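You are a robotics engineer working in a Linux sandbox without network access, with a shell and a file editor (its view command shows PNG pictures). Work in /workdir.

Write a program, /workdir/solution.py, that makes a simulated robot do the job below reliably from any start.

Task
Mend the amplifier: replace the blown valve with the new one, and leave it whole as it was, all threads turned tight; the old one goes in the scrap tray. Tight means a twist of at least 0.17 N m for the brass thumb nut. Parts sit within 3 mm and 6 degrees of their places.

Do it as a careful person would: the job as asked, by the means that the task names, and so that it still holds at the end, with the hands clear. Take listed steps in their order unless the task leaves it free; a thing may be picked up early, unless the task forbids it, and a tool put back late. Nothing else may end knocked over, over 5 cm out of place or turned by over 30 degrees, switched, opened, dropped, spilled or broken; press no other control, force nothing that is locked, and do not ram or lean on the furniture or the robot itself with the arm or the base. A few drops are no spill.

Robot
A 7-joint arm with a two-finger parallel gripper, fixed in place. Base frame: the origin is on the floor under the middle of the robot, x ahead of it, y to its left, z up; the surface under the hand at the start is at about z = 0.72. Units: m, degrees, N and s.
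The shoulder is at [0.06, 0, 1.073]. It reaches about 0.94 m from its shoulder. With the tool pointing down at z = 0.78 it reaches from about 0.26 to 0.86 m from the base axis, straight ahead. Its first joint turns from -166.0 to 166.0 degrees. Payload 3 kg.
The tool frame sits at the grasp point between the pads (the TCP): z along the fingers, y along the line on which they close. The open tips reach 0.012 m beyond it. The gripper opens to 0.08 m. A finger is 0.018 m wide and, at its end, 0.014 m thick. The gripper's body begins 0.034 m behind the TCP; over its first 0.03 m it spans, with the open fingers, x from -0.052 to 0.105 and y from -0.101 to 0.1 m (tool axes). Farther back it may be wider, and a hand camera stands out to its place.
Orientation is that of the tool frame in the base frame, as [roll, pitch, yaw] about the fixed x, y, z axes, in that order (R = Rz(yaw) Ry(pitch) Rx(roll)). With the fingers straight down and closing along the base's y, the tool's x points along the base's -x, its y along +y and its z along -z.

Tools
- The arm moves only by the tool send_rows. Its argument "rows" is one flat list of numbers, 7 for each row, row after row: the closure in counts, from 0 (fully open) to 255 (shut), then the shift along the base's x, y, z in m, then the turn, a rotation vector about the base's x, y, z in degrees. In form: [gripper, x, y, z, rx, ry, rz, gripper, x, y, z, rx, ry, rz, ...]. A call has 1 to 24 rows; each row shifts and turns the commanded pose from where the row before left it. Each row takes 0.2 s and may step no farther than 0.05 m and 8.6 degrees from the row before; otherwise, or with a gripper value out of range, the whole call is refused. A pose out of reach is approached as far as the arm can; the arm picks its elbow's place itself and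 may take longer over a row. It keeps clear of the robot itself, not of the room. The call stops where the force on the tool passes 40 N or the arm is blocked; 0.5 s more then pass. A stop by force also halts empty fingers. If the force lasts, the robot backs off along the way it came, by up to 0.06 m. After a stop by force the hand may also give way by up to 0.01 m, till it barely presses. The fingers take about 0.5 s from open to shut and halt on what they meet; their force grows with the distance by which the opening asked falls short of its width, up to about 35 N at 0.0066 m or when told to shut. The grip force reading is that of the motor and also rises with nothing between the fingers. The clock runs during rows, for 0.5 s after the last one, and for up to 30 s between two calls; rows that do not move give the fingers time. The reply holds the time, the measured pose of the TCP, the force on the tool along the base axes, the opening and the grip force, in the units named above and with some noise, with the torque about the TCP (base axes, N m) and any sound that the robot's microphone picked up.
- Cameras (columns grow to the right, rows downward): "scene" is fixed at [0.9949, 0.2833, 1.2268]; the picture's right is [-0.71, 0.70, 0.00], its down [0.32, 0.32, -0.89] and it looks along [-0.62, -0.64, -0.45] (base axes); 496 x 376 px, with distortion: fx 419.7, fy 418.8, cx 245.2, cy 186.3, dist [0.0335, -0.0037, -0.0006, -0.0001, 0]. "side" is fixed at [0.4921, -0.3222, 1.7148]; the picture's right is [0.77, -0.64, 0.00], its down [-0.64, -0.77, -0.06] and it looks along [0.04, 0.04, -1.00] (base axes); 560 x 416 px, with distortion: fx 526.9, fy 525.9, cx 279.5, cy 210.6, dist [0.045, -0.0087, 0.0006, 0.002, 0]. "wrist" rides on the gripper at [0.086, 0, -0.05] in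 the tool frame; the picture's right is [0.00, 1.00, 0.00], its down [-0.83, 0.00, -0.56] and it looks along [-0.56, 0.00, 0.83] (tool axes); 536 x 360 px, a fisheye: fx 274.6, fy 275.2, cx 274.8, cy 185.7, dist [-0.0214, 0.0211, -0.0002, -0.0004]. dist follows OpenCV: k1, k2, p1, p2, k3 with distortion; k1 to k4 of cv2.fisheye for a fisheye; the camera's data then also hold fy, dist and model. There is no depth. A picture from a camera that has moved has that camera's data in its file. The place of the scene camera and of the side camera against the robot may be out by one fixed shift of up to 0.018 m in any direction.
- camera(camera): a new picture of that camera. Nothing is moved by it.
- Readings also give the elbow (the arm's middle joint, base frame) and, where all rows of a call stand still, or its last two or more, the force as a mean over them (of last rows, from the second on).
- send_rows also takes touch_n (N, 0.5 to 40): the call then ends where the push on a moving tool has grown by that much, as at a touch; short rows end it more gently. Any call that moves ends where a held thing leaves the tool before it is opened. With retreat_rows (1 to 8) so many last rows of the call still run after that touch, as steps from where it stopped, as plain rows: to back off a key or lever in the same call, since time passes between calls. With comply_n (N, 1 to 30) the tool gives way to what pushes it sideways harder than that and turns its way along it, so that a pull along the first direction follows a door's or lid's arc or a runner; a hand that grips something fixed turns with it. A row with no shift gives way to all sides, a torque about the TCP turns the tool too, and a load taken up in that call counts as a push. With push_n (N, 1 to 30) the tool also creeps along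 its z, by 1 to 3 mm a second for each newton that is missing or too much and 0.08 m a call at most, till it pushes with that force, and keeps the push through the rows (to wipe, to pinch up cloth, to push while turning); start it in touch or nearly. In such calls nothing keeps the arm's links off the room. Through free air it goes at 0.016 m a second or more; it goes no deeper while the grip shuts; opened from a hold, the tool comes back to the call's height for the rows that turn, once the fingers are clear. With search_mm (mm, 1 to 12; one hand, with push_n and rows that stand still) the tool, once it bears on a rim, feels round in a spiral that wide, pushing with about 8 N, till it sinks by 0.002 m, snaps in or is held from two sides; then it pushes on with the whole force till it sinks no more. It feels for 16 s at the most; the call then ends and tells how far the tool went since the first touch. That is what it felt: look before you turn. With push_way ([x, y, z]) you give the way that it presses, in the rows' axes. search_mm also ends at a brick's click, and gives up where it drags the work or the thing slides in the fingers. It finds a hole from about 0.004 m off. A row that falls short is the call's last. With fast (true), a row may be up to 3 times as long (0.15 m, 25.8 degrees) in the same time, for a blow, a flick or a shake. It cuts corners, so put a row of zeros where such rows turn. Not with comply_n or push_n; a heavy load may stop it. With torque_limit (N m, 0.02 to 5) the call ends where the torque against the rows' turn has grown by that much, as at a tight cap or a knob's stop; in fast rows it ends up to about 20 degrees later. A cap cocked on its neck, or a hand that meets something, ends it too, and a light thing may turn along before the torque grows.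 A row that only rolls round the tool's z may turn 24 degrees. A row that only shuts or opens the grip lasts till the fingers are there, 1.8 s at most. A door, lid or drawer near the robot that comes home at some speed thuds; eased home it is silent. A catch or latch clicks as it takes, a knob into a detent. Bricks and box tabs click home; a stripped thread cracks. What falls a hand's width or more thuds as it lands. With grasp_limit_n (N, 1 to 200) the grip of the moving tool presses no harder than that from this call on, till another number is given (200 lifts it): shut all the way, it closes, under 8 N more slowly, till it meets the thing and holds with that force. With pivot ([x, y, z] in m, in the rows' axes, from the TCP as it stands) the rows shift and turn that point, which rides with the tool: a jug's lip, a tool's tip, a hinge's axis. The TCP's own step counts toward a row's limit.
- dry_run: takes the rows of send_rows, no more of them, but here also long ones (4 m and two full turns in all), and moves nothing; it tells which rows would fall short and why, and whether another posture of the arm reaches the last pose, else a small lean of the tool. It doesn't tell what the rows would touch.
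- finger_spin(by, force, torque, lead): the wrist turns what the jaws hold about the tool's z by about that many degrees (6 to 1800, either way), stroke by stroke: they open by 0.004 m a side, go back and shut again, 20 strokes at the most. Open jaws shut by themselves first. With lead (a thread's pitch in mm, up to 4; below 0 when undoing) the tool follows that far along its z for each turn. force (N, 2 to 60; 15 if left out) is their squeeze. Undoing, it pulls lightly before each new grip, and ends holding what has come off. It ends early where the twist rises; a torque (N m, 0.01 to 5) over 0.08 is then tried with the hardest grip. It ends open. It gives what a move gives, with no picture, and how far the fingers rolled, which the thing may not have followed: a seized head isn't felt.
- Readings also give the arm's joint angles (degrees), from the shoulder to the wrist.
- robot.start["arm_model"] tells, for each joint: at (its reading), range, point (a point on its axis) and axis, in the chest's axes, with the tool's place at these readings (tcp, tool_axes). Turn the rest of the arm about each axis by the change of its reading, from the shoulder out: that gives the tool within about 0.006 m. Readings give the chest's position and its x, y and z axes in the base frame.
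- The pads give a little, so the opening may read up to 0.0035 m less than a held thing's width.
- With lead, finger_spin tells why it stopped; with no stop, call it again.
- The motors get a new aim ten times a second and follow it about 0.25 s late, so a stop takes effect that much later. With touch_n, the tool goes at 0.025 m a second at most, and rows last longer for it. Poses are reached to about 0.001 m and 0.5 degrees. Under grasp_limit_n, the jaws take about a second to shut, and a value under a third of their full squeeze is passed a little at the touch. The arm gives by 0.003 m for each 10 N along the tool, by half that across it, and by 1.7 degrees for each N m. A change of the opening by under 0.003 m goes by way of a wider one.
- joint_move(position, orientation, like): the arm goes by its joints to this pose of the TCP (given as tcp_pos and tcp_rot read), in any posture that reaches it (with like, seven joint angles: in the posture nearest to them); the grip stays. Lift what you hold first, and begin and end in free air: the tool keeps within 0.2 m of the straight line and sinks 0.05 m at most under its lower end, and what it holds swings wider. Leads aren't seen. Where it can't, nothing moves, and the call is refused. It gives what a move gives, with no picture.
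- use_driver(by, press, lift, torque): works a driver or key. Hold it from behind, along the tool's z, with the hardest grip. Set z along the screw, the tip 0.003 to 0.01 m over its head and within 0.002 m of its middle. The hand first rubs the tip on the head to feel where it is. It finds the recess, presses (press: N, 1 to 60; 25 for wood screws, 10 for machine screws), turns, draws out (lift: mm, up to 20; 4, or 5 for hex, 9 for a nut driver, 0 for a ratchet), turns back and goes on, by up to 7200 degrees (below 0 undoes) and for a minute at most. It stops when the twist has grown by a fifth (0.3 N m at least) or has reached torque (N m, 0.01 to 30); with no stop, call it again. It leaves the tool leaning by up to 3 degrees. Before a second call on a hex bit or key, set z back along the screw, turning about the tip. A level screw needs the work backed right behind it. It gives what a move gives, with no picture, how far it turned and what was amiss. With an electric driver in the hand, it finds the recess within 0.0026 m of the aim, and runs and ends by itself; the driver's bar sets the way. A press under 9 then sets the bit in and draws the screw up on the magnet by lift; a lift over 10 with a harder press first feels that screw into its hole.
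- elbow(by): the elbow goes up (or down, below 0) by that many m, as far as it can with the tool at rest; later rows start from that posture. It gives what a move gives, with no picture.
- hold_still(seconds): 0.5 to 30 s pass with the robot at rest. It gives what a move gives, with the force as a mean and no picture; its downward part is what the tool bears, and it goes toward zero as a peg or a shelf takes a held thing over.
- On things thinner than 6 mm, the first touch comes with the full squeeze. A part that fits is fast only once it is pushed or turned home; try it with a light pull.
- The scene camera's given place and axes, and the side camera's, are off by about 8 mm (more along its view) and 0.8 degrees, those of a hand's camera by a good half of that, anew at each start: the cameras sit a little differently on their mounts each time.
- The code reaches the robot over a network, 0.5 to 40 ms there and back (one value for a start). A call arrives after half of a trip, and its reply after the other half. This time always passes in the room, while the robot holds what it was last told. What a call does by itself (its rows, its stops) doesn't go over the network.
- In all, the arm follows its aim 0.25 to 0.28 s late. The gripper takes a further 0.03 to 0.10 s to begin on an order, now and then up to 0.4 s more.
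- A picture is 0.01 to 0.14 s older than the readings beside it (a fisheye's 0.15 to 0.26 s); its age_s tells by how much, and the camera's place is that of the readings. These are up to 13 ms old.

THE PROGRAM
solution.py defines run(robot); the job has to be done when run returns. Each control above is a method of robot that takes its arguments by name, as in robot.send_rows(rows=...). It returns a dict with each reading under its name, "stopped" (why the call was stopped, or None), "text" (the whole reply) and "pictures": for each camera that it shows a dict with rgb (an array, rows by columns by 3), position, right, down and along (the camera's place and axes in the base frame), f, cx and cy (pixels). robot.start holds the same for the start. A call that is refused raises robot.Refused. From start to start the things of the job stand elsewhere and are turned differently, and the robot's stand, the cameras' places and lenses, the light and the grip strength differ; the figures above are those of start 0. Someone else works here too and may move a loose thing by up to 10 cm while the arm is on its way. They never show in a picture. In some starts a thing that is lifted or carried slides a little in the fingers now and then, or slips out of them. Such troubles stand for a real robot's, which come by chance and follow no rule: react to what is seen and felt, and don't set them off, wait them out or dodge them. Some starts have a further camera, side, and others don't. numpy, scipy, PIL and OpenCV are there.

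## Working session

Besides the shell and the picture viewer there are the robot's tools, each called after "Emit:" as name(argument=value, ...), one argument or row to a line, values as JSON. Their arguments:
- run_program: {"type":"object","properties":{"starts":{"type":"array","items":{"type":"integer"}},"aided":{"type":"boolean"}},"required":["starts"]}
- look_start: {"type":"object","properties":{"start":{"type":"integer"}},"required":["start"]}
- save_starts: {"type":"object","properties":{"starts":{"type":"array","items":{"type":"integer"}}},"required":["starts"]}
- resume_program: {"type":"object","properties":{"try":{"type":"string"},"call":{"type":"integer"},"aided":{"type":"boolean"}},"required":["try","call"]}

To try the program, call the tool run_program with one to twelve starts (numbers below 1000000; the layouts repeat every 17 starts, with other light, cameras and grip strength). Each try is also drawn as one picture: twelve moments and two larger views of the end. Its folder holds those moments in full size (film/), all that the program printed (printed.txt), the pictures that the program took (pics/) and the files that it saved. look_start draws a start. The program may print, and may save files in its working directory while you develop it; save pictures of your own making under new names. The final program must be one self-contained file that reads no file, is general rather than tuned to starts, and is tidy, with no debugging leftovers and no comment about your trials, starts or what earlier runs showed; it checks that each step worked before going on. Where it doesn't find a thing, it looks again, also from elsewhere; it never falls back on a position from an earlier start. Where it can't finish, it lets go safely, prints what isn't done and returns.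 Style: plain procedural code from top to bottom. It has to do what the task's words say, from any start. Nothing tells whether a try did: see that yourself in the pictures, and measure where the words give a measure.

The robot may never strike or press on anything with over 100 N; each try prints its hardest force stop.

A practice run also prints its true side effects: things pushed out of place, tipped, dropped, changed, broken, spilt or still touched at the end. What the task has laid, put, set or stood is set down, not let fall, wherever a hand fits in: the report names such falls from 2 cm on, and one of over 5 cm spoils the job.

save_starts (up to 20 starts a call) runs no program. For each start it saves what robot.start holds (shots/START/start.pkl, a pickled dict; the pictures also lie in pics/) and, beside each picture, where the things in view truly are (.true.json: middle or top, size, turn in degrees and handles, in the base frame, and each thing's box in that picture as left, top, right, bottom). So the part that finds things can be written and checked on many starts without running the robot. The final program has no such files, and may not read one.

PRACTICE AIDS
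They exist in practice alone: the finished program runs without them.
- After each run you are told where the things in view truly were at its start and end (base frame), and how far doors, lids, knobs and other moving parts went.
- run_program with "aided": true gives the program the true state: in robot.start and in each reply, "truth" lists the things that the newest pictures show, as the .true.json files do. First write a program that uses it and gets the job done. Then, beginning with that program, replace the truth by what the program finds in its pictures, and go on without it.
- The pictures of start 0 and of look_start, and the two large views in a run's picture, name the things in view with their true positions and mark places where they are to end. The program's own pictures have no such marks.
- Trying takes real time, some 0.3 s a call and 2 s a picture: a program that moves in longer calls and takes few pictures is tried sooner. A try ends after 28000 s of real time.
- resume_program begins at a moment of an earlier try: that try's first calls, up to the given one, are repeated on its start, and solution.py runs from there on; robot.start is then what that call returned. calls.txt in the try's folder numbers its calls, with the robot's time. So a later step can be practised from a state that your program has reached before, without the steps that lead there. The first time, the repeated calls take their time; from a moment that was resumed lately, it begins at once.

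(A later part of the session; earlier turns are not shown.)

```bash
cd /workdir && cat src/d_fit.py src/e_find.py
```

```text
# ---------------------------------------------------------------- fitting shapes to pictures

def lathe(profile):
    """Corners of a round body given by (radius, height) pairs."""
    return np.array([radius * heading(angle) + z * UP for radius, z in profile for angle in range(0, 360, 12)])


def block(xs, ys, zs):
    return np.array([(x, y, z) for x in xs for y in ys for z in zs])


def ball(radius, step):
    return radius * lathe([(np.cos(angle), np.sin(angle)) for angle in np.radians(np.arange(-90, 91, step))])


def rounded(xs, ys, zs, radius):
    return (block(*[(low + radius, high - radius) for low, high in (xs, ys, zs)])[:, None] + ball(radius, 30)[::2]).reshape(-1, 3)


DOME = ball(0.0107, 12) + 0.0425 * UP
SHIELD_HOLE = lathe([(0.0063, 0.062)])

# For each kind of thing: the layer that shows it, the image in which its outline is a step, and its convex bodies.
LOOKS = {
    "amplifier": ("red", "red", [rounded((-0.1298, 0.1298), (-0.0386, 0.1106), (0.005, 0.0475), 0.004)]),
    "cage": ("grey", "any", [block((-0.066, 0.066), (-0.026, 0.026), (0.0, 0.088)), block((-0.12, 0.12), (-0.014, 0.014), (0.0, 0.002))]),
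    "shield": ("grey", "any", [lathe([(0.015, 0.0), (0.015, 0.062)]), lathe([(0.015, 0.062)]), lathe([(0.015, 0.0)])]),
    "valve": ("grey", "any", [np.vstack([lathe([(0.01, 0.007), (0.0108, 0.008)]), DOME]), DOME]),
    "nut": ("yellow", "yellow", [lathe([(0.0126, 0.005), (0.0126, 0.0135)]), lathe([(0.0065, 0.0), (0.0065, 0.0045)])]),
    "tray": ("yellow", "yellow", [rounded((-0.064, 0.064), (-0.049, 0.049), (0.0, 0.028), 0.004)]),
    "holder": ("wood", "any", [block((-0.04, 0.04), (-0.04, 0.04), (0.0, 0.008)), block((-0.023, 0.023), (-0.023, 0.023), (0.008, 0.026))]),
}
LARGE = ("amplifier", "cage", "tray")

# The heights at which a standing and a lying thing are sought, and the range and step of the turns that are tried.
SLICES = {"amplifier": [0.03], "cage": [0.002, 0.03, 0.07], "tray": [0.016], "holder": [0.02], "nut": [0.008],
          "valve": [0.012, 0.028, 0.046], "shield": [0.05, 0.06]}
LYING_SLICES = {"cage": [0.012, 0.04], "nut": [0.012], "valve": [0.012], "shield": [0.012]}
TURNS = {"amplifier": (360, 6), "cage": (180, 6), "tray": (180, 10), "holder": (90, 10)}


def riders(name, place):
    """The parts that now sit on the amplifier, each at its seat."""
    return {part: thing(local(place, SEATS[part]), place["yaw"]) for part in state["fitted"] if name == "amplifier"}


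def free_pixels(picture, name, level):
    """The part of a picture that the hand leaves free, and the known things that could hide this one at a level or pass for it."""
    mask, layer = picture["open"].copy(), LOOKS[kind(name)][0]
    spread = np.linspace(-1.0, 1.0, 5)
    for other, place in world.items():
        for x, y, half_x, half_y, radius, bottom, top in SOLIDS[kind(other)] if other != name else []:
            hides = name != "amplifier" and place["at"][2] + top > level + 0.002
            if LOOKS[kind(other)][0] == layer or (hides and (layer == "grey" or name in state["fallen"])):
                corners = block(x + (half_x + radius) * spread, y + (half_y + radius) * spread, (bottom, top))
                paint(mask, project(picture, placed(other, place, corners)), 0.0, 5 if layer == "grey" else 2)
    return mask


def level_map(pictures, masks, layer, grid):
    """A layer's mean over the pictures, at a grid of points."""
    total, weight = 0.0, 0.0
    for picture, mask in zip(pictures, masks):
        pixels = project(picture, grid)
        shown = sample(mask, pixels)
        total, weight = total + shown * sample(picture[layer], pixels), weight + shown
    return total / np.maximum(weight, min(1.5, len(pictures)))


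def square_grid(middle, reach, step):
    steps = np.arange(-round(reach / step), round(reach / step) + 1) * step
    return np.stack([*np.meshgrid(middle[0] + steps, middle[1] + steps, indexing="ij"), np.full((len(steps),) * 2, TABLE)], axis=-1)


def on_table(name, point):
    """Whether a thing can rest there; the mapped rim lies a finger's width inside the table's edge."""
    if kind(name) in ("amplifier", "tray") or "table" not in state:
        return True
    return cv2.pointPolygonTest(state["table"]["rim"], (float(point[0]), float(point[1])), True) > (0.015 if name == "cage" else -0.015)


def sweep_level(pictures, masks, name, grid, step):
    """Scored places on a level grid: the thing's layer should fill its solids and end around them."""
    layer = LOOKS[kind(name)][0]
    stencil = square_grid((0.0, 0.0), 0.18 if kind(name) in LARGE else 0.06, step)
    poses = [(yaw, False) for yaw in range(0, *TURNS.get(kind(name), (1, 1)))]
    poses += [(yaw, True) for yaw in range(0, 180, 15) if kind(name) in LYING_SLICES]
    maps = {z: level_map(pictures, masks, layer, grid + z * UP) for z in SLICES[kind(name)] + LYING_SLICES.get(kind(name), [])}
    found = []
    for yaw, lying in poses:
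        heights = (LYING_SLICES if lying else SLICES)[kind(name)]
        gaps = np.array([distance_to(name, thing(TABLE * UP, yaw, lying), stencil + z * UP) for z in heights])
        inside = np.array([ndimage.binary_fill_holes(gap < (0.002 if kind(name) in LARGE else -0.001)) for gap in gaps])
        outside = (gaps > 0.012) & (gaps < 0.026) & ~inside
        kernels = (inside / inside.sum() - (1.8 if kind(name) in ("valve", "shield") else 1.0) * outside / outside.sum()).astype(np.float32)
        score = sum(cv2.filter2D(maps[z], -1, kernel, borderType=cv2.BORDER_CONSTANT) for z, kernel in zip(heights, kernels))
        peaks = (score == cv2.dilate(score, np.ones((7, 7)))) & (score > 0.15)
        found += [(value, thing(point, yaw, lying)) for value, point in zip(score[peaks], grid[peaks])]
    return found


def sweep(pictures, name, around, reach, count):
    """The likeliest places of a thing on the table; one that has fallen may also rest on another."""
    step = 0.006 if kind(name) in LARGE else 0.003
    grid, found = square_grid(around, reach + 0.05, step), []
    highest = TABLE + (0.0 if name not in state["fallen"] else 0.2 if kind(name) == "nut" else DECK + 0.001)
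    for level in [one for one in np.unique(support(name, grid)) if one <= highest]:
        masks = [free_pixels(picture, name, level) for picture in pictures]
        found += sweep_level(pictures, masks, name, grid + (level - TABLE) * UP, step)
    places = []
    for value, place in sorted(found, key=lambda one: -one[0]):
        at = place["at"]
        rivals = [other["at"] for _, other in places if other["lying"] == place["lying"]]
        if len(rivals) == count or apart(at, around) > reach or not on_table(name, at):
            continue
        taken = any(distance_to(other, world[other], at + 0.015 * UP) < -0.002 for other in world if other != name)
        again = any(np.linalg.norm(at - other) < 0.015 for other in rivals)
        if not taken and not again and at[2] < support(name, at) + 0.003:
            places.append((value, place))
    return places


def outline(picture, name, place, body, scene):
    """Points of a body's outline that the picture shows (in the thing's frame), and the outward way at each."""
    lens = camera_pose(picture)[0]
    rays = placed(name, place, body) - lens
    ring = body[cv2.convexHull((rays[:, :2] / np.maximum(-rays[:, 2:], 0.005)).astype(np.float32), returnPoints=False)[:, 0]]
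    ring = np.vstack([ring, ring[:1]])
    run = np.concatenate([[0.0], np.cumsum(np.linalg.norm(np.diff(ring, axis=0), axis=1))])
    marks = np.linspace(0.0, run[-1], int(np.clip(run[-1] / 0.003, 40, 120)), endpoint=False)
    points, ahead = (np.stack([np.interp(marks + more, run, ring[:, i]) for i in range(3)], axis=1) for more in (0.0, 0.001))
    pixels = project(picture, placed(name, place, points))
    along = project(picture, placed(name, place, ahead)) - pixels
    normals = along[:, ::-1] * (1.0, -1.0) / (np.linalg.norm(along, axis=1, keepdims=True) + 1e-9)
    normals *= np.sign(np.sum(normals * (pixels - pixels.mean(axis=0))))
    shown = (sample(picture["open"], pixels[None])[0] > 0.99) & ~hidden(lens, placed(name, place, points), scene)
    return points[shown], normals[shown]


def outlines(pictures, name, place, only=None):
    """All outlines of a thing, for the amplifier with its nuts, or only one body's: (picture, step image, points, normals)."""
    scene = {**world, name: place, **riders(name, place)}
    _, step_image, own = LOOKS[kind(name)]
    if kind(name) == "valve":
        del scene[name]
        own = own[:1] if place["lying"] else own
    bodies = [(step_image, body) for body in (own if only is None else [only])]
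    bodies += [("yellow", LOOKS["nut"][2][0] + SEATS[part]) for part in riders(name, place) if kind(part) == "nut"]
    found = [(picture, layer, *outline(picture, name, place, body, scene)) for picture in pictures for layer, body in bodies]
    return [one for one in found if len(one[2])]


def agreement(pictures, name, place, shifts, only=None):
    """How well the pictures' edges run along the outline, from -1 to 1, for each shift of the place."""
    total, count = np.zeros(len(shifts)), 10.0
    for picture, _, points, normals in outlines(pictures, name, place, only):
        grain = sample(picture["grain"], project(picture, placed(name, place, points) + shifts[:, None]))
        doubled = np.stack([normals[:, 0] ** 2 - normals[:, 1] ** 2, 2.0 * normals[:, 0] * normals[:, 1]], axis=1)
        total, count = total + np.sum(grain * doubled, axis=(1, 2)), count + len(points)
    return total / count


def valve_ends(pictures, name, place):
    """A lying valve's middle and the way its top points: its pins are stripes along it, its discs stripes across."""
    along, across = np.meshgrid(np.arange(-100, 101) * 0.0005, np.arange(-14, 15) * 0.0005)
    strip = local(place, np.stack([along, across, np.full(along.shape, size(name)[0])], axis=-1))
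    stripes, busy = 0.0, 0.0
    for picture in pictures:
        lengthwise, crosswise = (np.mean(slope ** 2, axis=0) for slope in np.gradient(sample(picture["steps"]["any"].mean(axis=2), project(picture, strip))))
        total = lengthwise + crosswise + 0.5 * np.mean(lengthwise + crosswise)
        stripes, busy = stripes + (lengthwise - crosswise) / total, busy + (lengthwise + crosswise) / total
    choices = []
    for way in (1.0, -1.0):
        for middle in np.arange(-0.014, 0.0141, 0.001):
            mm = 1000.0 * way * (along[0] - middle)
            pattern = np.interp(mm, (-30, -27, -16, -12.5, -10, 4, 7, 14, 17), (0.0, 1.0, 1.0, -1.0, 0.0, 0.0, -1.0, -0.8, 0.0))
            extent = np.interp(np.abs(mm), (6, 12, 27, 31, 35, 36), (-1.0, 1.0, 1.0, -1.0, -1.0, 0.0))
            choices.append((stripes @ pattern + 0.5 * busy @ extent, way, middle))
    _, way, middle = max(choices)
    return thing(place["at"] + middle * heading(place["yaw"]), place["yaw"] + 90.0 * (1.0 - way), True)


def shield_ends(pictures, name, place):
    """Which way a shield's top is: that end has a small hole in a flat face, the other is all open."""
    shifts = block(*[np.arange(-4, 5) * 0.0005] * 2, [0.0])
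    holed = agreement(pictures, name, place, shifts, SHIELD_HOLE).max()
    if not place["lying"]:
        return dict(place, inverted=bool(holed < 0.27))
    other = moved_by(place, 0.0, 180.0)
    return place if holed > agreement(pictures, name, other, shifts, SHIELD_HOLE).max() else other


def by_holder(name, point):
    return kind(name) in ("valve", "nut") and "holder" in world and apart(point, world["holder"]["at"]) < 0.07


def rests(name, place):
    """The heights at which a thing near a place may rest: it may be in the holder, or a nut may be back on its stud."""
    if by_holder(name, place["at"]):
        return TABLE + np.array([0.0, 0.008, 0.017, 0.026])
    if kind(name) == "nut" and not place["lying"] and apart(place["at"], seat_of(name)["at"]) < 0.012:
        return seat_of(name)["at"][2] + np.array([THREAD, RIM])
    return [place["at"][2]]


def snap(pictures, name, place):
    """The place nearby whose outline agrees best with the pictures."""
    heights, steps = rests(name, place), np.arange(-0.009, 0.0091, 0.0015)
    turns = np.arange(-2, 3) * 6.0 if place["lying"] else [0.0] if size(name)[0] else np.arange(-2, 3) * 3.0
    shifts = block(*[(2.0 if len(heights) > 2 else 1.0) * steps] * 2, [0.0])
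    if place["lying"] and kind(name) == "valve":
        shifts = steps[:, None] * heading(place["yaw"] + 90.0)
        if place["at"][2] > TABLE + 0.03:
            turns = np.arange(-3, 4) * 6.0
            turns, shifts = [*turns, *(turns + 180.0)], local(place, block(1.4 * steps, steps, [0.0])) - place["at"]
    if place["lying"] and name == "cage":
        turns = [turn + flip for turn in range(-9, 10, 3) for flip in (0.0, 180.0)]
    choices = []
    for height, turn in product(heights, turns):
        start = moved_by(place, (height - place["at"][2]) * UP, turn)
        values = agreement(pictures, name, start, shifts)
        choices.append((values.max(), moved_by(start, shifts[values.argmax()])))
    return max(choices, key=lambda one: one[0])


def nearest_steps(picture, layer, pixels, normals, reach):
    """Where the picture has a step near each outline point, and how clear it is."""
    offsets = np.arange(-reach - 1.0, reach + 1.01, 0.5)
    profile = sample(picture["steps"][layer], pixels[:, None] + normals[:, None] * offsets[:, None])
    slope = profile[:, :-2] - profile[:, 2:]
    slope = np.linalg.norm(slope, axis=2) / 1.7 if layer == "any" else slope
    offsets = offsets[1:-1]
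    best = np.clip(np.argmax(slope * np.exp(-0.5 * (offsets / reach) ** 2), axis=1), 1, len(offsets) - 2)
    before, peak, after = (slope[np.arange(len(best)), best + i] for i in (-1, 0, 1))
    between = np.clip(0.5 * (before - after) / np.minimum(before - 2 * peak + after, -1e-6), -1.5, 1.5)
    return pixels + normals * (offsets[best] + 0.5 * between)[:, None], ramp(peak, 0.008, 0.05)


def refine(pictures, name, place, reaches=(3.0, 2.0, 1.5), calibrate=False):
    """Move a place, and the camera's mount if asked, till the outlines lie on the pictures' steps."""
    for reach in reaches:
        marks = [(picture, points, normals, *nearest_steps(picture, layer, project(picture, placed(name, place, points)), normals, reach))
                 for picture, layer, points, normals in outlines(pictures, name, place)]

        def moved(change):
            return moved_by(place, 0.001 * at_height(change, 0.0), 0.5 * change[2])

        def mount(change):
            return state["mount"] + change[3:] * np.repeat([0.001, 0.004], 3) if calibrate else state["mount"]

        def misses(change):
            return np.concatenate([0.1 * change[:3], mount(change) * np.repeat([100.0, 60.0], 3)] + [
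                clear * np.sum((project(picture, placed(name, moved(change), points), mount(change)) - found) * normals, axis=1)
                for picture, points, normals, found, clear in marks])

        change = optimize.least_squares(misses, np.zeros(9 if calibrate else 3), loss="cauchy", f_scale=0.3 * reach, max_nfev=15).x
        place, state["mount"] = moved(change), mount(change)
    return place


# ---------------------------------------------------------------- finding things

# Sets of views, each as the hand's yaw from the bearing and its lean.
ASKANCE = ((-35.0, 0.0), (35.0, 0.0))
ALL_SIDES = ASKANCE + ((130.0, 20.0), (185.0, 25.0))


def candidates(pictures, name, around, reach, count):
    """Where the pictures may show a thing, each place with a score, the best first."""
    found = []
    for fill, place in sweep(pictures, name, around, reach, count):
        value, place = snap(pictures, name, place)
        found.append((value + 0.4 * fill, place))
    return sorted(found, key=lambda one: -one[0])


def fit_of(pictures, name, place):
    return agreement(pictures, name, place, np.zeros((1, 3)))[0]


def high_view(angle):
    travel(high_point(angle), angle, 8.0)
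    return take_picture()


def overview(angle):
    """Pictures of the table from high up, around a bearing."""
    return [high_view(angle + turn) for turn in sorted((-24.0, 0.0, 24.0), reverse=bool(bearing(state["tcp"]) > angle))]


def red_bearings():
    """Look round, farther and farther to both sides, and give the bearing of whatever is red on the table."""
    first, grid = bearing(state["tcp"]), square_grid(SHOULDER, 0.85, 0.01) + 0.03 * UP
    for turn in (0.0, -35.0, 35.0, -70.0, 70.0, -105.0, 105.0):
        if abs(first + turn) < 120.0:
            picture = high_view(first + turn) if turn or "amplifier" in world else take_picture()
            red = ndimage.binary_opening(level_map([picture], [picture["open"]], "red", grid) > 0.5, iterations=2)
            labels, count = ndimage.label(red & (np.abs(np.linalg.norm((grid - SHOULDER)[..., :2], axis=-1) - 0.57) < 0.27))
            if count:
                yield float(np.clip(bearing(grid[labels == 1 + np.bincount(labels[labels > 0] - 1).argmax()].mean(axis=0)), -115.0, 115.0))


def set_amplifier(place):
    world["amplifier"] = place
    world.update(riders("amplifier", place))


def amplifier_view(number):
    aim, turn, distance = [((0.0, 0.02), 90.0, 0.3), ((-0.08, 0.01), 20.0, 0.21), ((0.08, 0.01), 160.0, 0.21)][number]
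    return look_at(on_amplifier(*aim, DECK), world["amplifier"]["yaw"] + turn, 10.0, distance)


def find_amplifier():
    """Find the amplifier, and learn from its outline how the camera sits on the hand."""
    for angle in red_bearings():
        state["mount"] = np.zeros(6)
        pictures = overview(angle)
        found = candidates(pictures, "amplifier", SHOULDER + 0.6 * heading(angle), 0.35, 6)
        if not found or found[0][0] < 0.5:
            continue
        set_amplifier(found[0][1])
        pictures += [amplifier_view(number) for number in range(3)]
        set_amplifier(refine(pictures, "amplifier", world["amplifier"], (12.0, 8.0, 5.0, 3.0, 2.0, 1.5), calibrate=True))
        if min(fit_of([one], "amplifier", world["amplifier"]) for one in pictures[3:]) > 0.5:
            return pictures
    raise Trouble("the amplifier was not found")


def check_amplifier():
    """Measure the amplifier's place anew, as it shifts under the work; the more it has, the more looks it gets."""
    pictures, former = [], world["amplifier"]
    for number in range(3):
        pictures.append(amplifier_view(number))
        tries = [refine(pictures, "amplifier", world["amplifier"], (12.0, 8.0, 5.0, 3.0, 2.0, 1.5)[first:]) for first in range(4)]
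        place = max(tries, key=lambda one: fit_of(pictures, "amplifier", one))
        if min(fit_of([one], "amplifier", place) for one in pictures) < 0.5:
            find_amplifier()
            return
        set_amplifier(place)
        if apart(place["at"], former["at"]) < 0.0015 and abs(place["yaw"] - former["yaw"]) < 0.7:
            return


def posture(pictures, name, place):
    """Two more looks, from close by and from opposite sides, tell which way up a round thing is."""
    world[name] = place
    middle = place["at"] + size(name)[0] * UP if place["lying"] else place["at"] + size(name)[1] / 2 * UP
    side = bearing(middle) + 90.0 if not place["lying"] else place["yaw"] + 90.0 * (kind(name) == "valve")
    sides = sorted((side, side + 180.0), key=lambda yaw: abs(wrist_yaw(middle, yaw) - state["yaw"]))
    low = kind(name) == "nut" or (name == "shield" and place["lying"])
    close = [look_at(middle, yaw, -12.0 if low else 0.0, 0.14 if name == "shield" else 0.125, name) for yaw in sides]
    if kind(name) == "valve":
        return valve_ends(close, name, snap(pictures + close, name, place)[1])
    choices = [place]
    if kind(name) == "nut":
        choices = [thing(place["at"], inverted=inverted) for inverted in (False, True)] + [thing(place["at"], yaw, True) for yaw in range(0, 360, 30)]
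    _, place = max((snap(pictures + close, name, one) for one in choices), key=lambda one: one[0])
    place = refine(pictures + close, name, place)
    return shield_ends(close, name, place) if name == "shield" else place


def inspect(name, around, views=ASKANCE):
    """Look for a thing near a point; true if it was found. Seen from the holder's side, one beside it stands out from it."""
    large = kind(name) in ("cage", "tray", "holder")
    for _ in range(3):
        aim = around + 0.025 * UP
        side = direction(aim - world["holder"]["at"]) if by_holder(name, aim) else bearing(aim)
        pictures = [look_at(aim, side + turn, lean, 0.26 if large else 0.18 + 0.001 * lean) for turn, lean in views]
        found = candidates(pictures, name, around, 0.15, 3)
        if not found or found[0][0] < (0.5 if name in state["fallen"] else 0.45):
            return False
        place = found[0][1]
        if apart(place["at"], around) > 0.035:
            around = place["at"]
            continue
        former = world.get(name, place)["yaw"]
        unclear = kind(name) in ("nut", "shield") or (kind(name) == "valve" and place["lying"])
        place = posture(pictures, name, place) if unclear else refine(pictures, name, place)
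        if not place["lying"]:
            place["yaw"] = former if size(name)[0] else wrap(2.0 * place["yaw"], 2.0 * former) / 2.0
        world[name] = place
        return True
    return False


def search_places(name):
    """Where to look for a loose thing, and how: where it was last known, where wider looks suggest, and behind the amplifier."""
    if name in world:
        last = world[name]["at"]
        if name not in state["fallen"]:
            yield last, ASKANCE
        yield last, ALL_SIDES
    for turn in (0.0, -40.0, 40.0):
        world.pop(name, None)
        pictures = overview(bearing(world["amplifier"]["at"]) + turn)
        spots = [place["at"] for _, place in candidates(pictures, name, world["amplifier"]["at"], 0.55, 3)]
        spots += [world["holder"]["at"]] if kind(name) == "valve" and "holder" in world else []
        for spot in spots:
            if apart(spot, SHOULDER) < 0.95:
                yield spot, ALL_SIDES if apart(spot, world["amplifier"]["at"]) < 0.2 else ASKANCE
        if not turn:
            yield from ((on_amplifier(x, 0.08, 0.0), ALL_SIDES) for x in (-0.12, 0.12))


def find(name):
    state["unsure"].add(name)
    if not any(inspect(name, spot, views) for spot, views in search_places(name)):
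        raise Trouble(f"the {name} was not found")
    state["unsure"].remove(name)


def confirm(name):
    """A last look: has the thing stayed where it was? A place that was doubted and then found again is trusted."""
    pictures, at = [take_picture()], world[name]["at"]
    value, place = snap(pictures, name, world[name])
    doubtful = value < 0.2 or (fit_of(pictures, name, world[name]) < 0.6 * value and apart(place["at"], at) > 0.004)
    doubted = state["doubted"].pop(name, None)
    if doubtful and (doubted is None or apart(doubted, at) > 0.003):
        state["unsure"].add(name)
        state["doubted"][name] = at
        raise Trouble(f"the {name} is not where it was")


def map_table(pictures):
    """Note how far each point of the table is from anything that is not bare table, and how leaning leaflets rise from it."""
    grid = square_grid(world["amplifier"]["at"], 0.65, 0.01)
    bare, paper = (np.max([blur(level_map([picture], [picture["open"]], layer, grid), 0.7) for picture in pictures], axis=0) > 0.4
                   for layer in ("bare", "paper"))
    room = 0.01 * ndimage.distance_transform_edt(ndimage.binary_closing(bare))
    labels = ndimage.label(room > 0.015)[0]
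    top = labels == 1 + np.bincount(labels[labels > 0] - 1).argmax()
    paper &= ~top & (distance_to("amplifier", world["amplifier"], grid + 0.02 * UP) > 0.02)
    sheets = ndimage.grey_opening(ndimage.grey_closing(paper, 13), 11)
    state["table"] = {"grid": grid, "room": room, "rim": cv2.convexHull(grid[top][:, :2].astype(np.float32)),
                      "ground": TABLE + np.minimum(0.013 * ndimage.distance_transform_edt(sheets), 0.27)}


def survey(_):
    pictures = find_amplifier()
    map_table(pictures)
    for name in ("tray", "holder", "new valve"):
        found = candidates(pictures, name, world["amplifier"]["at"], 0.5, 3)
        if found and found[0][0] > (0.5 if name == "new valve" else 0.65):
            world[name] = found[0][1]
    if "new valve" not in world and "holder" in world:
        world["new valve"] = thing(world["holder"]["at"])
    find("new valve")
    find("tray")
```

```bash
cd /workdir && cat src/f_handle.py
```

```text
# ---------------------------------------------------------------- picking up and setting down

def surface(name, place):
    """Points on a thing, in the base frame."""
    points = []
    for x, y, half_x, half_y, radius, bottom, top in SOLIDS[kind(name)]:
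        spans = (x - half_x - 0.8 * radius, x + half_x + 0.8 * radius), (y - half_y - 0.8 * radius, y + half_y + 0.8 * radius), (bottom, top)
        points.append(block(*[np.linspace(low, high, int((high - low) / 0.022) + 2) for low, high in spans]))
    return placed(name, place, np.vstack(points))


def grip_point(name, place):
    if place["lying"]:
        return place["at"] + 0.01 * heading(place["yaw"]) + (size(name)[0] + 0.0055) * UP
    if place["inverted"]:
        return place["at"] + 0.004 * heading(place["yaw"]) + max(0.016, size(name)[1] / 2) * UP
    return place["at"] + GRIPS[kind(name)][0] * UP


def roomiest(name, point, yaws, lean, slack=3.0):
    """Of the yaws, the first ones preferred, the one that leaves hand and arm most room; None if there is none."""
    best, best_yaw = -np.inf, None
    for rank, yaw in enumerate(yaws):
        arm = min(arm_room(point + rise * UP, yaw, lean) for rise in (0.0, 0.1))
        gap = clearance(point, yaw, lean, GRIPS[kind(name)][2], (name,)) if arm > slack else 0.0
        value = 1000.0 * min(gap, 0.015) + 0.3 * min(arm, 20.0) - 0.1 * rank
        if gap > 0.003 and value > best:
            best, best_yaw = value, yaw
    return best_yaw


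def all_round(yaw, step=15):
    return [yaw + turn for turn in sorted(range(step - 180, 181, step), key=abs)]


def grip_yaw(name, place, lean=0.0):
    """How to turn the hand for a thing, or None. A long one is gripped the same way round each time, if that can be done."""
    for yaws in ([place["yaw"]], [place["yaw"] + 180.0]) if name == "cage" or place["lying"] else [all_round(place["yaw"], 10)]:
        yaw = roomiest(name, grip_point(name, place), yaws, lean, 5.0)
        if yaw is not None:
            return yaw
    return None


def seat_yaw(name, lean=0.0):
    yaw = grip_yaw(name, seat_of(name), lean)
    if yaw is None:
        raise Trouble(f"there is no room for the hand at the seat of the {name}")
    return yaw


def free_places(name, yaws):
    """Places on the bare table, the nearest first, that keep well away from the other things."""
    spots = state["table"]["grid"][::2, ::2].reshape(-1, 3)
    out, room = np.linalg.norm((spots - SHOULDER)[:, :2], axis=1), table_map("room", spots)
    cost = np.linalg.norm(spots - world["amplifier"]["at"], axis=1) + 3.0 * np.maximum(np.abs(out - 0.52) - 0.06, 0.0)
    cost += 2.0 * np.maximum(0.08 - room, 0.0)
    for other in ("new valve", "tray"):
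        if other in world and other != name:
            cost += 3.0 * np.maximum(0.24 - np.linalg.norm(spots - world[other]["at"], axis=1), 0.0)
    usable = np.flatnonzero((out > 0.36) & (out < 0.7) & (room > 0.03))
    for margin in (0.06, 0.035):
        for spot in spots[usable[np.argsort(cost[usable])]]:
            for yaw in yaws:
                place = thing(spot, yaw, *state["posture"])
                points = surface(name, place)
                if table_map("room", points).min() > 0.7 * margin and all(
                        distance_to(other, world[other], points).min() > margin for other in world if other != name):
                    yield place


def is_held():
    return state["width"] > 0.005


def fits_jaws(name):
    return abs(state["width"] - GRIPS[kind(name)][1]) < 0.004


def grasp(name, point, yaw, lean, opening=None):
    """Come down round a thing after a last look, and shut the jaws on it; with an opening given, any hold will do."""
    row(width=opening or GRIPS[kind(name)][2])
    travel(point + 0.045 * UP, yaw, lean)
    confirm("amplifier" if name in state["fitted"] else name)
    settle(point + 0.045 * UP, yaw, lean)
    state["unsure"].add(name)
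    state["tried"].append((point, yaw, lean))
    if not move(point, yaw, lean, 0.003, touch_n=4.0):
        raise Trouble(f"the fingers met something beside the {name}")
    settle(point, yaw, lean)
    jaws(0.0, GRIPS[kind(name)][3])
    if not (is_held() if opening else fits_jaws(name)):
        raise Trouble(f"the fingers did not close on the {name}")
    state["unsure"].remove(name)
    state["tried"].clear()


def lift(name, place):
    """Draw the gripped thing straight up; from here on it is the hand's load."""
    to_tool = state["turn"].inv()
    foot = to_tool.apply(place["at"] - state["tcp"]) * (1.0, 0.0, 1.0)
    state.update(held=name, foot=foot, load=to_tool.apply(surface(name, place) - place["at"]) + foot,
                 twist=state["yaw"] - place["yaw"] if place["lying"] else 0.0, posture=(place["lying"], place["inverted"]))
    state["fitted"].discard(name)
    del world[name]
    raised = shift(0.02 * UP, step=0.003) and shift((GRIPS[kind(name)][4] - 0.02) * UP, step=0.01)
    if not (raised and is_held()):
        raise Trouble(f"the {name} did not come up with the hand")


def release(name, place):
    """Open the jaws on a thing that now rests at a place, and rise clear of it."""
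    if not is_held():
        raise Trouble(f"the {name} has left the fingers")
    del state["held"], state["load"]
    world[name] = place
    jaws(min(0.08, max(GRIPS[kind(name)][2], state["width"] + 0.012)), GRIPS[kind(name)][3])
    if not shift(0.045 * UP, step=0.012):
        raise Trouble(f"the hand did not come free of the {name}")


def set_down(name, place, yaw, lean):
    """Lower the held thing till it rests, which is the sooner if it has slid down in the fingers."""
    goal = place["at"] - attitude(yaw, lean).apply(state["foot"])
    travel(goal + 0.032 * UP, yaw, lean)
    settle(goal + 0.032 * UP, yaw, lean)
    if not touch_down(0.042) or state["tcp"][2] - goal[2] > 0.026:
        state["table"]["room"][np.linalg.norm((state["table"]["grid"] - goal)[..., :2], axis=-1) < 0.06] = 0.0
        raise Trouble(f"the {name} did not come to rest")
    release(name, dict(place, at=at_height(state["tcp"] + state["turn"].apply(state["foot"]), place["at"][2])))


def park(name, lean=None):
    """Set the held thing down on a free part of the table; one that is not upright, so that it can be tipped up there."""
    lean = round(state["lean"]) if lean is None else lean
    for place in free_places(name, all_round(state["yaw"] - state["twist"], 45)):
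        yaw = place["yaw"] + state["twist"]
        grips = [(place["at"] - attitude(yaw, lean).apply(state["foot"]), [yaw], lean)]
        grips += [(grip_point(name, place), [place["yaw"]], ASLANT)] if any(state["posture"]) else []
        if all(roomiest(name, *grip, 20.0) is not None for grip in grips):
            return set_down(name, place, yaw, lean)
    raise Trouble(f"there is no free place for the {name}")


def odd_grip(name, place, least):
    """An untried grip for a cramped or far thing, or None. Plain ones go before leaning, off-centre and lengthwise ones."""
    middle = at_height(place["at"], max(grip_point(name, place)[2], place["at"][2] + 0.0175))
    points, slides = surface(name, place), (0.008, 0.016) if place["lying"] and kind(name) != "nut" else (0.004,)
    leans = (0.0, -10.0, -20.0) + (() if name == "cage" else (10.0, 20.0, -30.0, 30.0, 45.0, -40.0))
    if name == "cage":
        turns = [] if place["lying"] else [(0,), (180,)]
    elif place["lying"]:
        turns = [(0, 180), (15, -15, 165, 195), (90, -90), range(0, 360, 15) if kind(name) == "nut" else (75, 105, -75, -105)]
    else:
        turns = [range(0, 360, 10)]
    for group, rise, slide, lean in product(turns, (0.0, 0.003), (0.0, *slides), leans):
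        choices = [(least, None)]
        for turn, offset in product(group, {slide, -slide}):
            yaw = place["yaw"] + turn
            girth = np.ptp(points @ heading(yaw + 90.0)) + 0.4 * size(name)[0] if place["lying"] else GRIPS[kind(name)][1]
            point, opening = middle + offset * heading(yaw) + rise * UP, min(girth + 0.011, 0.08)
            over_it = abs(offset * np.cos(np.radians(turn))) > 0.9 * slide or slide < 0.005
            tried = any(np.linalg.norm(point - one) < 0.005 and abs(wrap(yaw - one_yaw)) < 12.0 and lean == one_lean
                        for one, one_yaw, one_lean in state["tried"])
            if over_it and not tried and min(arm_room(point + up * UP, yaw, lean) for up in (0.0, 0.1)) > 8.0:
                choices.append((clearance(point, yaw, lean, opening, (name,)), (point, yaw, lean, opening)))
        grip = max(choices, key=lambda one: one[0])[1]
        if grip:
            return grip
    return None


def bring_over(name):
    """Take a thing from a cramped or far place to a free one; false if the hand has no room for that."""
    place = world[name]
    grip = odd_grip(name, place, 0.0025) or odd_grip(name, place, -0.002)
    if grip is None:
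        return False
    grasp(name, *grip)
    lift(name, place)
    park(name)
    state["fallen"].discard(name)
    find(name)
    return True


def tip_up(name):
    """Grip a thing aslant and give it a quarter turn: from upside down to lying, or from lying to upright."""
    place, (radius, height) = world[name], size(name)
    if place["inverted"]:
        place["yaw"] = grip_yaw(name, place, ASLANT) or place["yaw"]
    point = grip_point(name, place)
    if roomiest(name, point, [place["yaw"]], ASLANT, 5.0) is None:
        return False
    grasp(name, point, place["yaw"], ASLANT)
    below = (-radius, 0.0, height / 2) if place["inverted"] else (-height / 2, 0.0, radius)
    foot = state["turn"].inv().apply(local(place, below) - state["tcp"]) * (1.0, 0.0, 1.0)
    lift(name, place)
    state.update(foot=foot, posture=(place["inverted"], False))
    park(name, ASLANT - 90.0 if place["lying"] and kind(name) != "nut" else -30.0)
    find(name)
    return True


def roll_up(name):
    """Stand up a cage that lies on its side: the fingertips press on the edge of its open end and draw it over."""
    place, across = world[name], GRIPS[name][1]
    out = -heading(place["yaw"])
    hinge = place["at"] + size(name)[1] / 2 * out
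    for yaw, share in ((place["yaw"] + 180.0, 0.5), (place["yaw"], -0.35)):
        arc = []
        for tipped in np.arange(0.0, 71.0, 2.5):
            edge = hinge + (across - 0.002) * backward(direction(out), tipped - 5.0) * (0.94, 0.94, 1.0)
            arc.append((edge - attitude(yaw, share * tipped).apply((np.sign(share) * 0.009, 0.0, 0.0123)), yaw, share * tipped))
        away = (arc[-1][0] + 0.015 * out + 0.02 * UP, *arc[-1][1:])
        if all(arm_room(*pose) > 5.0 and clearance(*pose, 0.08, (name,)) > 0.0 for pose in arc[::4] + [away]):
            break
    else:
        raise Trouble(f"there is no room to stand the {name} up")
    row(width=0.08)
    travel(arc[0][0] + 0.03 * UP, yaw)
    settle(arc[0][0] + 0.03 * UP, yaw, 0.0)
    state["unsure"].add(name)
    if not touch_down(0.036) or abs(state["tcp"][2] - arc[0][0][2]) > 0.007:
        raise Trouble(f"the fingers missed the edge of the {name}")
    if not (send(path_rows(arc, pause=0)) and move(*away, 0.003) and shift(0.07 * UP, step=0.008)):
        raise Trouble(f"the hand was stopped at the {name}")
    world[name] = thing(hinge + across / 2 * out, place["yaw"] + 90.0)
    find(name)


def lift_off_studs(name):
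    """A cage that stands on its studs may lean either way: get the open jaws round it, draw it upright and take it away."""
    place, yaw = world[name], seat_yaw(name)
    point = grip_point(name, place)
    row(width=0.08)
    for aside in (0.012, -0.012):
        beside = point + aside * heading(yaw + 90.0)
        travel(beside + 0.045 * UP, yaw)
        if move(beside, yaw, 0.0, 0.003, touch_n=3.0):
            move(point, yaw, 0.0, 0.002)
            send([row(width=width) for width in (0.074, 0.068, 0.062, 0.056)])
            jaws(0.0, GRIPS[name][3])
            if fits_jaws(name):
                lift(name, place)
                return park(name, 0.0)
            break
    raise Trouble(f"the fingers did not get round the {name}")


def feel_on_seat(name):
    """A part that slipped over its seat may have dropped back onto it, or onto its rim."""
    place = seat_of(name)
    if kind(name) != "nut" and name in world and apart(world[name]["at"], place["at"]) < 0.02:
        height = top_height(name)
        if -0.003 < height < RIM + 0.008:
            world[name] = moved_by(place, min(height, RIM) * UP)
            if name == "cage" and height > RIM / 2:
                return lift_off_studs(name)
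            state["unsure"].remove(name)


def gather():
    """Find whatever may have tumbled, and get it off the amplifier."""
    for name in sorted(state["fallen"]):
        if name in state["unsure"]:
            feel_on_seat(name)
        if name in state["unsure"]:
            find(name)
        if world[name]["at"][2] < TABLE + 0.03:
            state["fallen"].remove(name)
        else:
            bring_over(name)


def fetch(name, lean=0.0):
    """Pick a thing up from the table, upright."""
    if name in state["unsure"]:
        find(name)
    for _ in range(6):
        place = world[name]
        if name == "cage" and place["lying"]:
            roll_up(name)
            continue
        upright = not (place["lying"] or place["inverted"])
        yaw = grip_yaw(name, place, lean) if upright else None
        if yaw is not None:
            grasp(name, grip_point(name, place), yaw, lean)
            return lift(name, place)
        if (upright or not tip_up(name)) and not bring_over(name):
            raise Trouble(f"there is no room for the hand at the {name}")
    raise Trouble(f"the {name} does not stand")


# ---------------------------------------------------------------- seating parts

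def likeliest(misses):
    """Where to try a seat next, along the tool's x and y from where it should be, after misses at such offsets."""
    offsets = square_grid((0.0, 0.0), 0.005, 0.0002)[..., :2]
    odds = (1.0 + np.sum((offsets / (0.002, 0.0016)) ** 2, axis=-1)) ** -2.0
    for miss in misses:
        odds *= 1.0 - 0.93 * (np.linalg.norm(offsets - miss, axis=-1) < 0.0008)
    return offsets[np.unravel_index(blur(odds, 3.0).argmax(), odds.shape)]


def seat(name, yaw, lean):
    """Lower the held part onto its seat, feeling round for it where it catches on the rim."""
    place, rest = seat_of(name), THREAD if kind(name) == "nut" else 0.0
    goal = place["at"] - attitude(yaw, lean).apply(state["foot"])
    over = goal + GRIPS[kind(name)][4] * UP
    travel(over, yaw, lean)
    if name != "cage":
        confirm("amplifier")
    settle(over, yaw, lean)
    move(goal + (RIM + 0.004) * UP, yaw, lean, 0.002, touch_n=3.0)
    hover = max(state["tcp"][2], goal[2] + RIM + 0.002)
    if hover > goal[2] + RIM + 0.012:
        raise Trouble(f"the {name} caught on its way down")
    snaps, misses = kind(name) in ("valve", "shield"), []
    if snaps:
        state["catches"] = min(state["catches"], CATCHES[name] - 1)
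    force, sunk = {"valve": (16.0, 0.008), "shield": (2.5, 0.013)}.get(kind(name), (2.5, (RIM + rest) / 2))
    axes = np.array([heading(yaw), heading(yaw + 90.0)])
    for _ in range(30 if snaps else 2):
        shift((hover - state["tcp"][2]) * UP, step=0.005)
        settle(at_height(goal + likeliest(misses) @ axes, hover), yaw, lean, 0.0003)
        touch_down(hover - goal[2] + 0.01, force)
        if not is_held():
            break
        if not snaps and state["tcp"][2] - goal[2] > sunk:
            send([row()] * 3, push_n=5.5, search_mm=5, push_way=[0, 0, -1])
        if snaps and state["catches"] < CATCHES[name] and state["tcp"][2] - goal[2] < sunk:
            send([row()] * 8, push_n=force + 5.0)
        home = state["catches"] >= CATCHES[name] if snaps else -0.004 < state["tcp"][2] - goal[2] < sunk
        if home:
            release(name, place)
            state["fitted"].add(name)
            return
        misses.append(axes @ (state["tcp"] - goal))
        hover = max(hover, state["tcp"][2] + 0.0015)
    raise Trouble(f"the {name} did not go onto its seat")


def top_height(name):
    """Feel with the shut fingers how far a fitted part's top is above where it should be."""
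    place = seat_of(name)
    yaw = seat_yaw(name)
    top = place["at"] + (size(name)[1] + 0.0123) * UP + 0.005 * heading(yaw + 90.0)
    row(width=0.0)
    travel(top + 0.035 * UP, yaw)
    move(top + 0.02 * UP, yaw, 0.0, 0.005)
    touch_down(0.03)
    height = state["tcp"][2] - top[2]
    shift(0.03 * UP)
    return height
```

```bash
cd /workdir && cat src/g_steps.py; cat dev/x12.py; cat dev/x5.py; tail -30 dev/dbg.py; cat dev/build.sh
```

```text
# ---------------------------------------------------------------- turning the nuts

def nut_room(name):
    """A nut's grip point, a lean that clears the cage, the best yaw, and the two ends of a stroke."""
    point, choices = grip_point(name, seat_of(name)), []
    yaws = bearing(point) + np.arange(-115.0, 206.0, 5.0)
    for rank, lean in enumerate((-30.0, -26.0, -22.0, 38.0, 45.0, 52.0)):
        arm = np.array([min(arm_room(point + rise * UP, yaw, lean) for rise in (0.0, 0.05)) for yaw in yaws])
        pushes = np.sign(lean) * np.array([0.0, PAD_MIDDLE - STROKE, PAD_MIDDLE + STROKE])
        gaps = np.array([[clearance(point + push * heading(yaw), yaw, lean, 0.038, (name,), above=point[2] + 0.002) if room > 3.0 else 0.0
                          for push in pushes] for yaw, room in zip(yaws, arm)])
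        values = 1000.0 * np.minimum(gaps.min(axis=1), 0.003) + 0.5 * np.minimum(arm, 18.0) - 0.2 * rank
        labels, count = ndimage.label(gaps[:, 0] > 0.0015)
        for span in (np.flatnonzero(labels == label) for label in range(1, count + 1)):
            best = max(span, key=lambda index: values[index] - 0.1 * abs(index - span.mean()))
            choices += [(values[best] + 1.5 * min(len(span), 8), lean, yaws[span], yaws[best])] if len(span) > 2 else []
    if not choices:
        raise Trouble(f"there is no room for the hand at the {name}")
    _, lean, span, yaw = max(choices, key=lambda one: one[0])
    return point, lean, yaw, max(span[0], span.mean() - 18.0), min(span[-1], span.mean() + 18.0)


def roll_nut(name, point, yaw, lean, rounds):
    """Roll a nut between the loose pads, stroking it with each in turn: about five rounds undo it by a turn."""
    short = min(0.001 * state["knocks"][name], 0.003)
    along, across = (STROKE - short) * np.sign(rounds) * heading(yaw), 0.0036 * heading(yaw + 90.0)
    rise = np.clip(0.0002 * (state["rolled"][name] + rounds / 2), 0.0, THREAD)
    settle(point + rise * UP + (PAD_MIDDLE + short) * np.sign(lean) * heading(yaw), yaw, lean, 0.0008)
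    strokes = [row(width=0.027), row(along - across)]
    strokes += [row(-2 * along), row(2 * across), row(2 * along), row(-2 * across)] * abs(rounds)
    if not send(strokes + [row(across - along)]):
        state["knocks"][name] += 1
        raise Trouble(f"the hand was stopped at the {name}")
    state["rolled"][name] += rounds


def regrip_nut(name, point, yaw, lean):
    """Turn the open jaws round a nut to a yaw and shut them; gives the grip point as the jaws have centred it."""
    jaws(0.034)
    move(point, yaw, lean)
    settle(point, yaw, lean)
    jaws(0.0)
    if not fits_jaws(name):
        raise Trouble(f"the fingers did not close on the {name}")
    return centred(point)


def centred(point):
    """The point, moved along the jaws' line to where the gripped thing has drawn the hand."""
    across = heading(state["yaw"] + 90.0)
    return point + across * ((state["tcp"] - point) @ across)


def twist_nut(degrees):
    """Turn the gripped nut clockwise in small steps; true if it withstood well over the twist asked for."""
    twists, count = [], max(4, int(degrees / 5.0))
    for _ in range(count):
        if not shift((0.0, 0.0, 0.0), (0.0, 0.0, -degrees / count)):
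            raise Trouble("the hand was stopped at the nut")
        twists.append(state["reply"]["torque"][2])
        if len(twists) > 1 and np.mean(twists[-2:]) > 0.34:
            break
    return np.mean(sorted(twists)[-2:]) > 0.26


# ---------------------------------------------------------------- the steps of the job

def take_off_nut(name):
    if name not in state["fitted"]:
        return
    check_amplifier()
    point, lean, yaw, low, high = nut_room(name)
    grasp(name, point, low, lean)
    point = centred(point)
    shift((0.0, 0.0, 0.0), (0.0, 0.0, high - low))
    jaws(0.034)
    move(point, yaw, lean)
    while state["rolled"][name] < 25:
        roll_nut(name, point, yaw, lean, 5)
    for _ in range(8):
        roll_nut(name, point, yaw, lean, 3)
        regrip_nut(name, point + THREAD * UP, yaw, lean)
        before = force_now()[2]
        shift(0.003 * UP, step=0.001)
        if force_now()[2] - before > -3.0:
            lift(name, thing(state["tcp"] - GRIPS["nut"][0] * UP, yaw))
            return park(name, lean)
        shift(-0.003 * UP)
        jaws(0.034)
    raise Trouble(f"the {name} does not come off")


def take_out(name, lean=0.0):
    """Lift a part off the amplifier."""
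    check_amplifier()
    place = seat_of(name)
    grasp(name, grip_point(name, place), seat_yaw(name, lean), lean)
    lift(name, place)


def take_off(name):
    if name in state["fitted"]:
        take_out(name)
        park(name, 0.0)


def tray_pose(name, leans):
    """A place in the tray that the hand reaches, with its yaw and the first of the leans that serves."""
    tray = world["tray"]
    spots = local(tray, block(np.arange(-0.03, 0.031, 0.015), (-0.015, 0.0, 0.015), (0.004,)))
    for lean in leans:
        for spot in sorted(spots, key=lambda one: apart(one, tray["at"])):
            point = spot + GRIPS["valve"][0] * UP
            yaw = roomiest(name, point, all_round(bearing(spot)), lean, 12.0)
            if yaw is not None:
                return thing(spot, yaw), yaw, lean
    raise Trouble("the tray is out of reach")


def scrap(name):
    if "tray" in state["unsure"]:
        find("tray")
    if name not in state["fitted"]:
        if name in state["unsure"]:
            find(name)
        if np.all(np.abs(within(world["tray"], world[name]["at"])[:2]) < (0.05, 0.038)):
            return
    place, yaw, lean = tray_pose(name, (0.0, -10.0, -20.0, -30.0))
    if name in state["fitted"]:
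        take_out(name, lean)
    else:
        fetch(name, lean)
    travel(grip_point(name, place) + 0.07 * UP, yaw, lean)
    confirm("tray")
    set_down(name, place, yaw, lean)
    if not attempt(confirm, "tray"):
        state["unsure"].add(name)
        state["fallen"].add(name)
        raise Trouble(f"the {name} may have missed the tray")


def put_on(name):
    """Fit a part, and first the one beneath it if that has come loose. The shield's weak catch bears no feeling of its top."""
    if name in state["fitted"]:
        take_off(name)
    beneath = {"shield": "new valve", "cage": "shield"}.get(name)
    if beneath and state["catches"] < CATCHES[beneath]:
        put_on(beneath)
    check_amplifier()
    fetch(name)
    seat(name, seat_yaw(name), 0.0)
    if (name != "shield" and abs(top_height(name)) > 0.003) or state["catches"] < CATCHES[name]:
        raise Trouble(f"the {name} does not sit right")


def put_on_nut(name):
    check_amplifier()
    point, lean, yaw, low, high = nut_room(name)
    if name not in state["fitted"]:
        fetch(name, lean)
        seat(name, yaw, lean)
        state["rolled"][name] = 33
    grasp(name, point + np.clip(0.0002 * state["rolled"][name], 0.0, THREAD) * UP, yaw, lean)
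    point = centred(point)
    jaws(0.034)
    while state["rolled"][name] > 3:
        roll_nut(name, point, yaw, lean, -5)
    firm = 0
    for _ in range(10):
        if not firm:
            roll_nut(name, point, yaw, lean, -4)
        regrip_nut(name, point, high, lean)
        firm += twist_nut(high - low)
        jaws(0.034)
        move(point, yaw, lean)
        if firm == 2:
            jaws(0.04)
            shift(0.045 * UP, step=0.012)
            return
    raise Trouble(f"the {name} does not come tight")


def let_go():
    """Leave the hand empty and clear after a step went wrong."""
    name = state.get("held")
    if name and is_held():
        shift(np.clip(TABLE + DECK + sum(GRIPS[kind(name)][::4]) - state["tcp"][2], 0.0, GRIPS[kind(name)][4]) * UP, step=0.005)
    for _ in range(3):
        if "held" in state and is_held() and attempt(park, name):
            return
    if "held" in state:
        if is_held():
            touch_down(0.3)
        world[name] = thing(at_height(state["tcp"], support(name, state["tcp"])), state["yaw"] - state["twist"])
        state["unsure"].add(name)
        state["fallen"].add(name)
        del state["held"], state["load"]
    jaws(min(0.08, max(state["width"] + 0.015, 0.035)))
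    if clearance(state["tcp"], state["yaw"], state["lean"], state["width"], (name,)) < 0.02:
        shift(0.045 * UP, step=0.01)


def withdraw(_):
    travel(high_point(bearing(state["tcp"])), bearing(state["tcp"]))


def run(robot):
    state.clear()
    world.clear()
    state.update(robot=robot, closure=0.0, mount=np.zeros(6), unsure=set(), fallen=set(), doubted={}, tried=[], catches=2,
                 rolled=Counter(), knocks=Counter(), fitted={"left nut", "right nut", "cage", "shield", "blown valve"})
    note(robot.start)
    steps = [(survey, "parts", "find"), (take_off_nut, "left nut", "take off"), (take_off_nut, "right nut", "take off"),
             (take_off, "cage", "take off"), (take_off, "shield", "take off"), (scrap, "blown valve", "scrap"),
             (put_on, "new valve", "put in"), (put_on, "shield", "put on"), (put_on, "cage", "put on"),
             (put_on_nut, "left nut", "do up"), (put_on_nut, "right nut", "do up"), (withdraw, "hand", "withdraw")]
    for number, (step, name, _) in enumerate(steps):
        for _ in range(6):
            if attempt(gather) and attempt(step, name):
                break
            attempt(let_go)
        else:
            attempt(withdraw, "hand")
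            print("Not done: " + ", ".join(f"{verb} the {part}" for _, part, verb in steps[number:]) + ".")
            return
    print("The amplifier is mended.")
def tilt():
    take_picture(); t=[t for t in state['truth'] or [] if t['name']=='valve cage']
    return (t[0].get('tilt',0),t[0]['centre']) if t else None
def reset():
    t=tilt(); c=np.array(t[1]); out=-heading(world['cage']['yaw'])
    if t[0]<20:
        p=at_height(c+.045*out,TABLE+.09); yaw=direction(out)+180
        move(at_height(state['tcp'],.9),yaw,0.); move(p+.08*UP,yaw,0.); move(p,yaw,0.,.01); shift(-.06*out,step=.003); shift(.06*UP); t=tilt()
    ty=[t for t in state['truth'] if t['name']=='valve cage'][0]['yaw']
    world['cage']=thing(at_height(t[1],TABLE),wrap(2*(ty+90),2*world['cage']['yaw'])/2,True); log('   reset',t)


def trial(inset,forces,squash,share,free=30):
    name='cage'; place=world[name]; out=-heading(place['yaw']); hinge=place['at']+.044*out; yaw=place['yaw']+(180 if share>0 else 0)
    corner=np.array((np.sign(share)*0.009,0.0,0.0123))
    def pose(t):
        r=np.hypot(.052,inset); ang=t-np.degrees(np.arctan2(inset,.052))
        e=hinge+r*backward(direction(out),ang)
        if t>free: e=e-out*squash*(r*np.sin(np.radians(ang))-r*np.sin(np.radians(ang-t+free)))
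        return e-attitude(yaw,share*t).apply(corner),yaw,share*t
    p0=pose(0)[0]
    row(width=.08); travel(p0+.03*UP,yaw); settle(p0+.03*UP,yaw,0.0); touch_down(.036)
    log('trial',inset,forces,squash,share)
    prev=0; msg=''
    for t in [0,10,20,28,34,40,46,52,58,66,74]:
        tt=np.linspace(prev,t,6); rows=[row(pose(b)[0]-pose(a)[0],(attitude(*pose(b)[1:])*attitude(*pose(a)[1:]).inv()).as_rotvec(degrees=True)) for a,b in zip(tt,tt[1:])]
        prev=t; _send(rows,push_n=float(np.interp(t,(10,20,34,46),forces)),push_way=[0,0,-1]); r=state['reply']; F=np.array(r.get('mean force',r['contact_force']))
        if t==0: continue
        T=tilt(); th=90-T[0]; c=np.array(T[1]); zax=-out*np.cos(np.radians(th))+UP*np.sin(np.radians(th)); yax=out*np.sin(np.radians(th))+UP*np.cos(np.radians(th))
        tip=state['tcp']+state['turn'].apply(corner)-c; piv=c-.044*zax-.026*yax
        msg+=' | %d:%d F%.0f,%.0f a%.0f p%.0f'%(t,th,F@out,F[2],1000*(tip@zax+.044),1000*((piv-hinge)@out))
        if t>20 and (th==0 or th>70): break
    shift(.015*out+.02*UP,step=.003); shift(.07*UP,step=.008); log(msg,'end',tilt()[0])
def run(robot):
    adopt(robot,'/workdir/runs/054_start104/w031.pkl')
    world['cage']=thing((0.6277,-0.0369,0.720),272.8,True)
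    for a in ((.010,(14,10,5,2.5),.5,.5),(.014,(18,12,6,3),.5,.5),(.010,(14,10,5,2.5),1.,.5,25),(.014,(18,12,6,3),1.,-.35)):
        trial(*a); reset()
# deliberately tip parts all the way round, with pictures at each stage (practice only)
import pickle
def adopt(robot,f):
    s=pickle.load(open(f,'rb')); state.clear(); world.clear()
    state.update(robot=robot,closure=0.0,mount=s['mount'],unsure=set(),fallen=set(),doubted={},tried=[],catches=2,rolled=Counter(),knocks=Counter(),fitted=set(s['extra']['fitted']),tint=s['extra']['tint'],t0=time.time())
    world.update({k:dict({'inverted':False},**v) for k,v in s['world'].items()}); note(robot.start); row(width=state['width'])
    d=f[:-8]; pics=[]
    keep=dict(state)
    for i in range(1,7):
        q=pickle.load(open(d+'w%03d.pkl'%i,'rb')); state.update(tcp=q['p'],turn=Rotation.from_matrix(q['R']),width=q['width']); pics.append(prepared(q['pic']))
    map_table(pics); note(robot.start)
_wrap('force_now',None,lambda r: log('  force',r))
_wrap('top_height',None,lambda r,n: log('  top %.1f'%(1000*r)))
for _n in ('travel','park','set_down','seat','roll_nut','feel_on_seat'): _wrap(_n)
def _touched(r,*a):
    if 'held' in state and any(s.startswith('seat') for s in _stack):
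        name=state['held']; d=(state['tcp']+state['turn'].apply(state['foot'])-seat_of(name)['at'])*1000
        log('   hop',r,'x %.1f y %.1f z %.1f'%(d@heading(state['yaw']),d@heading(state['yaw']+90),d[2]),state['reply']['contact_force'],state['reply']['torque'])
_wrap('touch_down',None,_touched)
_shift=shift
def shift(by,turn=(0.0,0.0,0.0),*a,**k):
    r=_shift(by,turn,*a,**k)
    if turn[2]<0: state.setdefault('tw',[]).append(state['reply']['torque'][2])
    return r
_wrap('twist_nut',None,lambda r,d: log('  twist',r,state.pop('tw',None)))
def _extra(r,name,*a):
    if EXTRA and not world[name]['lying'] and name!='new valve':
        keep=dict(world[name]); log('  (extra look)',_pl(keep)); inspect(name,keep['at']+(.012,.01,0)); world[name]=keep
_wrap('park',None,_extra)
EXTRA=False
_run=run
def run(robot):
    try: _run(robot)
    except Exception: log(traceback.format_exc()); print('CRASH',traceback.format_exc()[-300:])
    log('END t',state['reply']['t'],'real %.0f'%(time.time()-state['t0']))
_wrap('roll_up',lambda n: log('== roll_up',_pl(world[n]),_err(n,world[n])))
_send2=send
def send(rows,**k):
    r=_send2(rows,**k)
    if _stack and _stack[-1].startswith('roll_up'): brief('    r%d'%len(rows))
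    return r
#!/bin/bash
cd /workdir; if [ "$1" = final ]; then cat src/*.py > solution.py; else cat src/*.py dev/dbg.py "$@" > solution.py; fi; python3 -c "import ast;ast.parse(open('solution.py').read())" && python3 -m pyflakes solution.py 2>/dev/null | head
```

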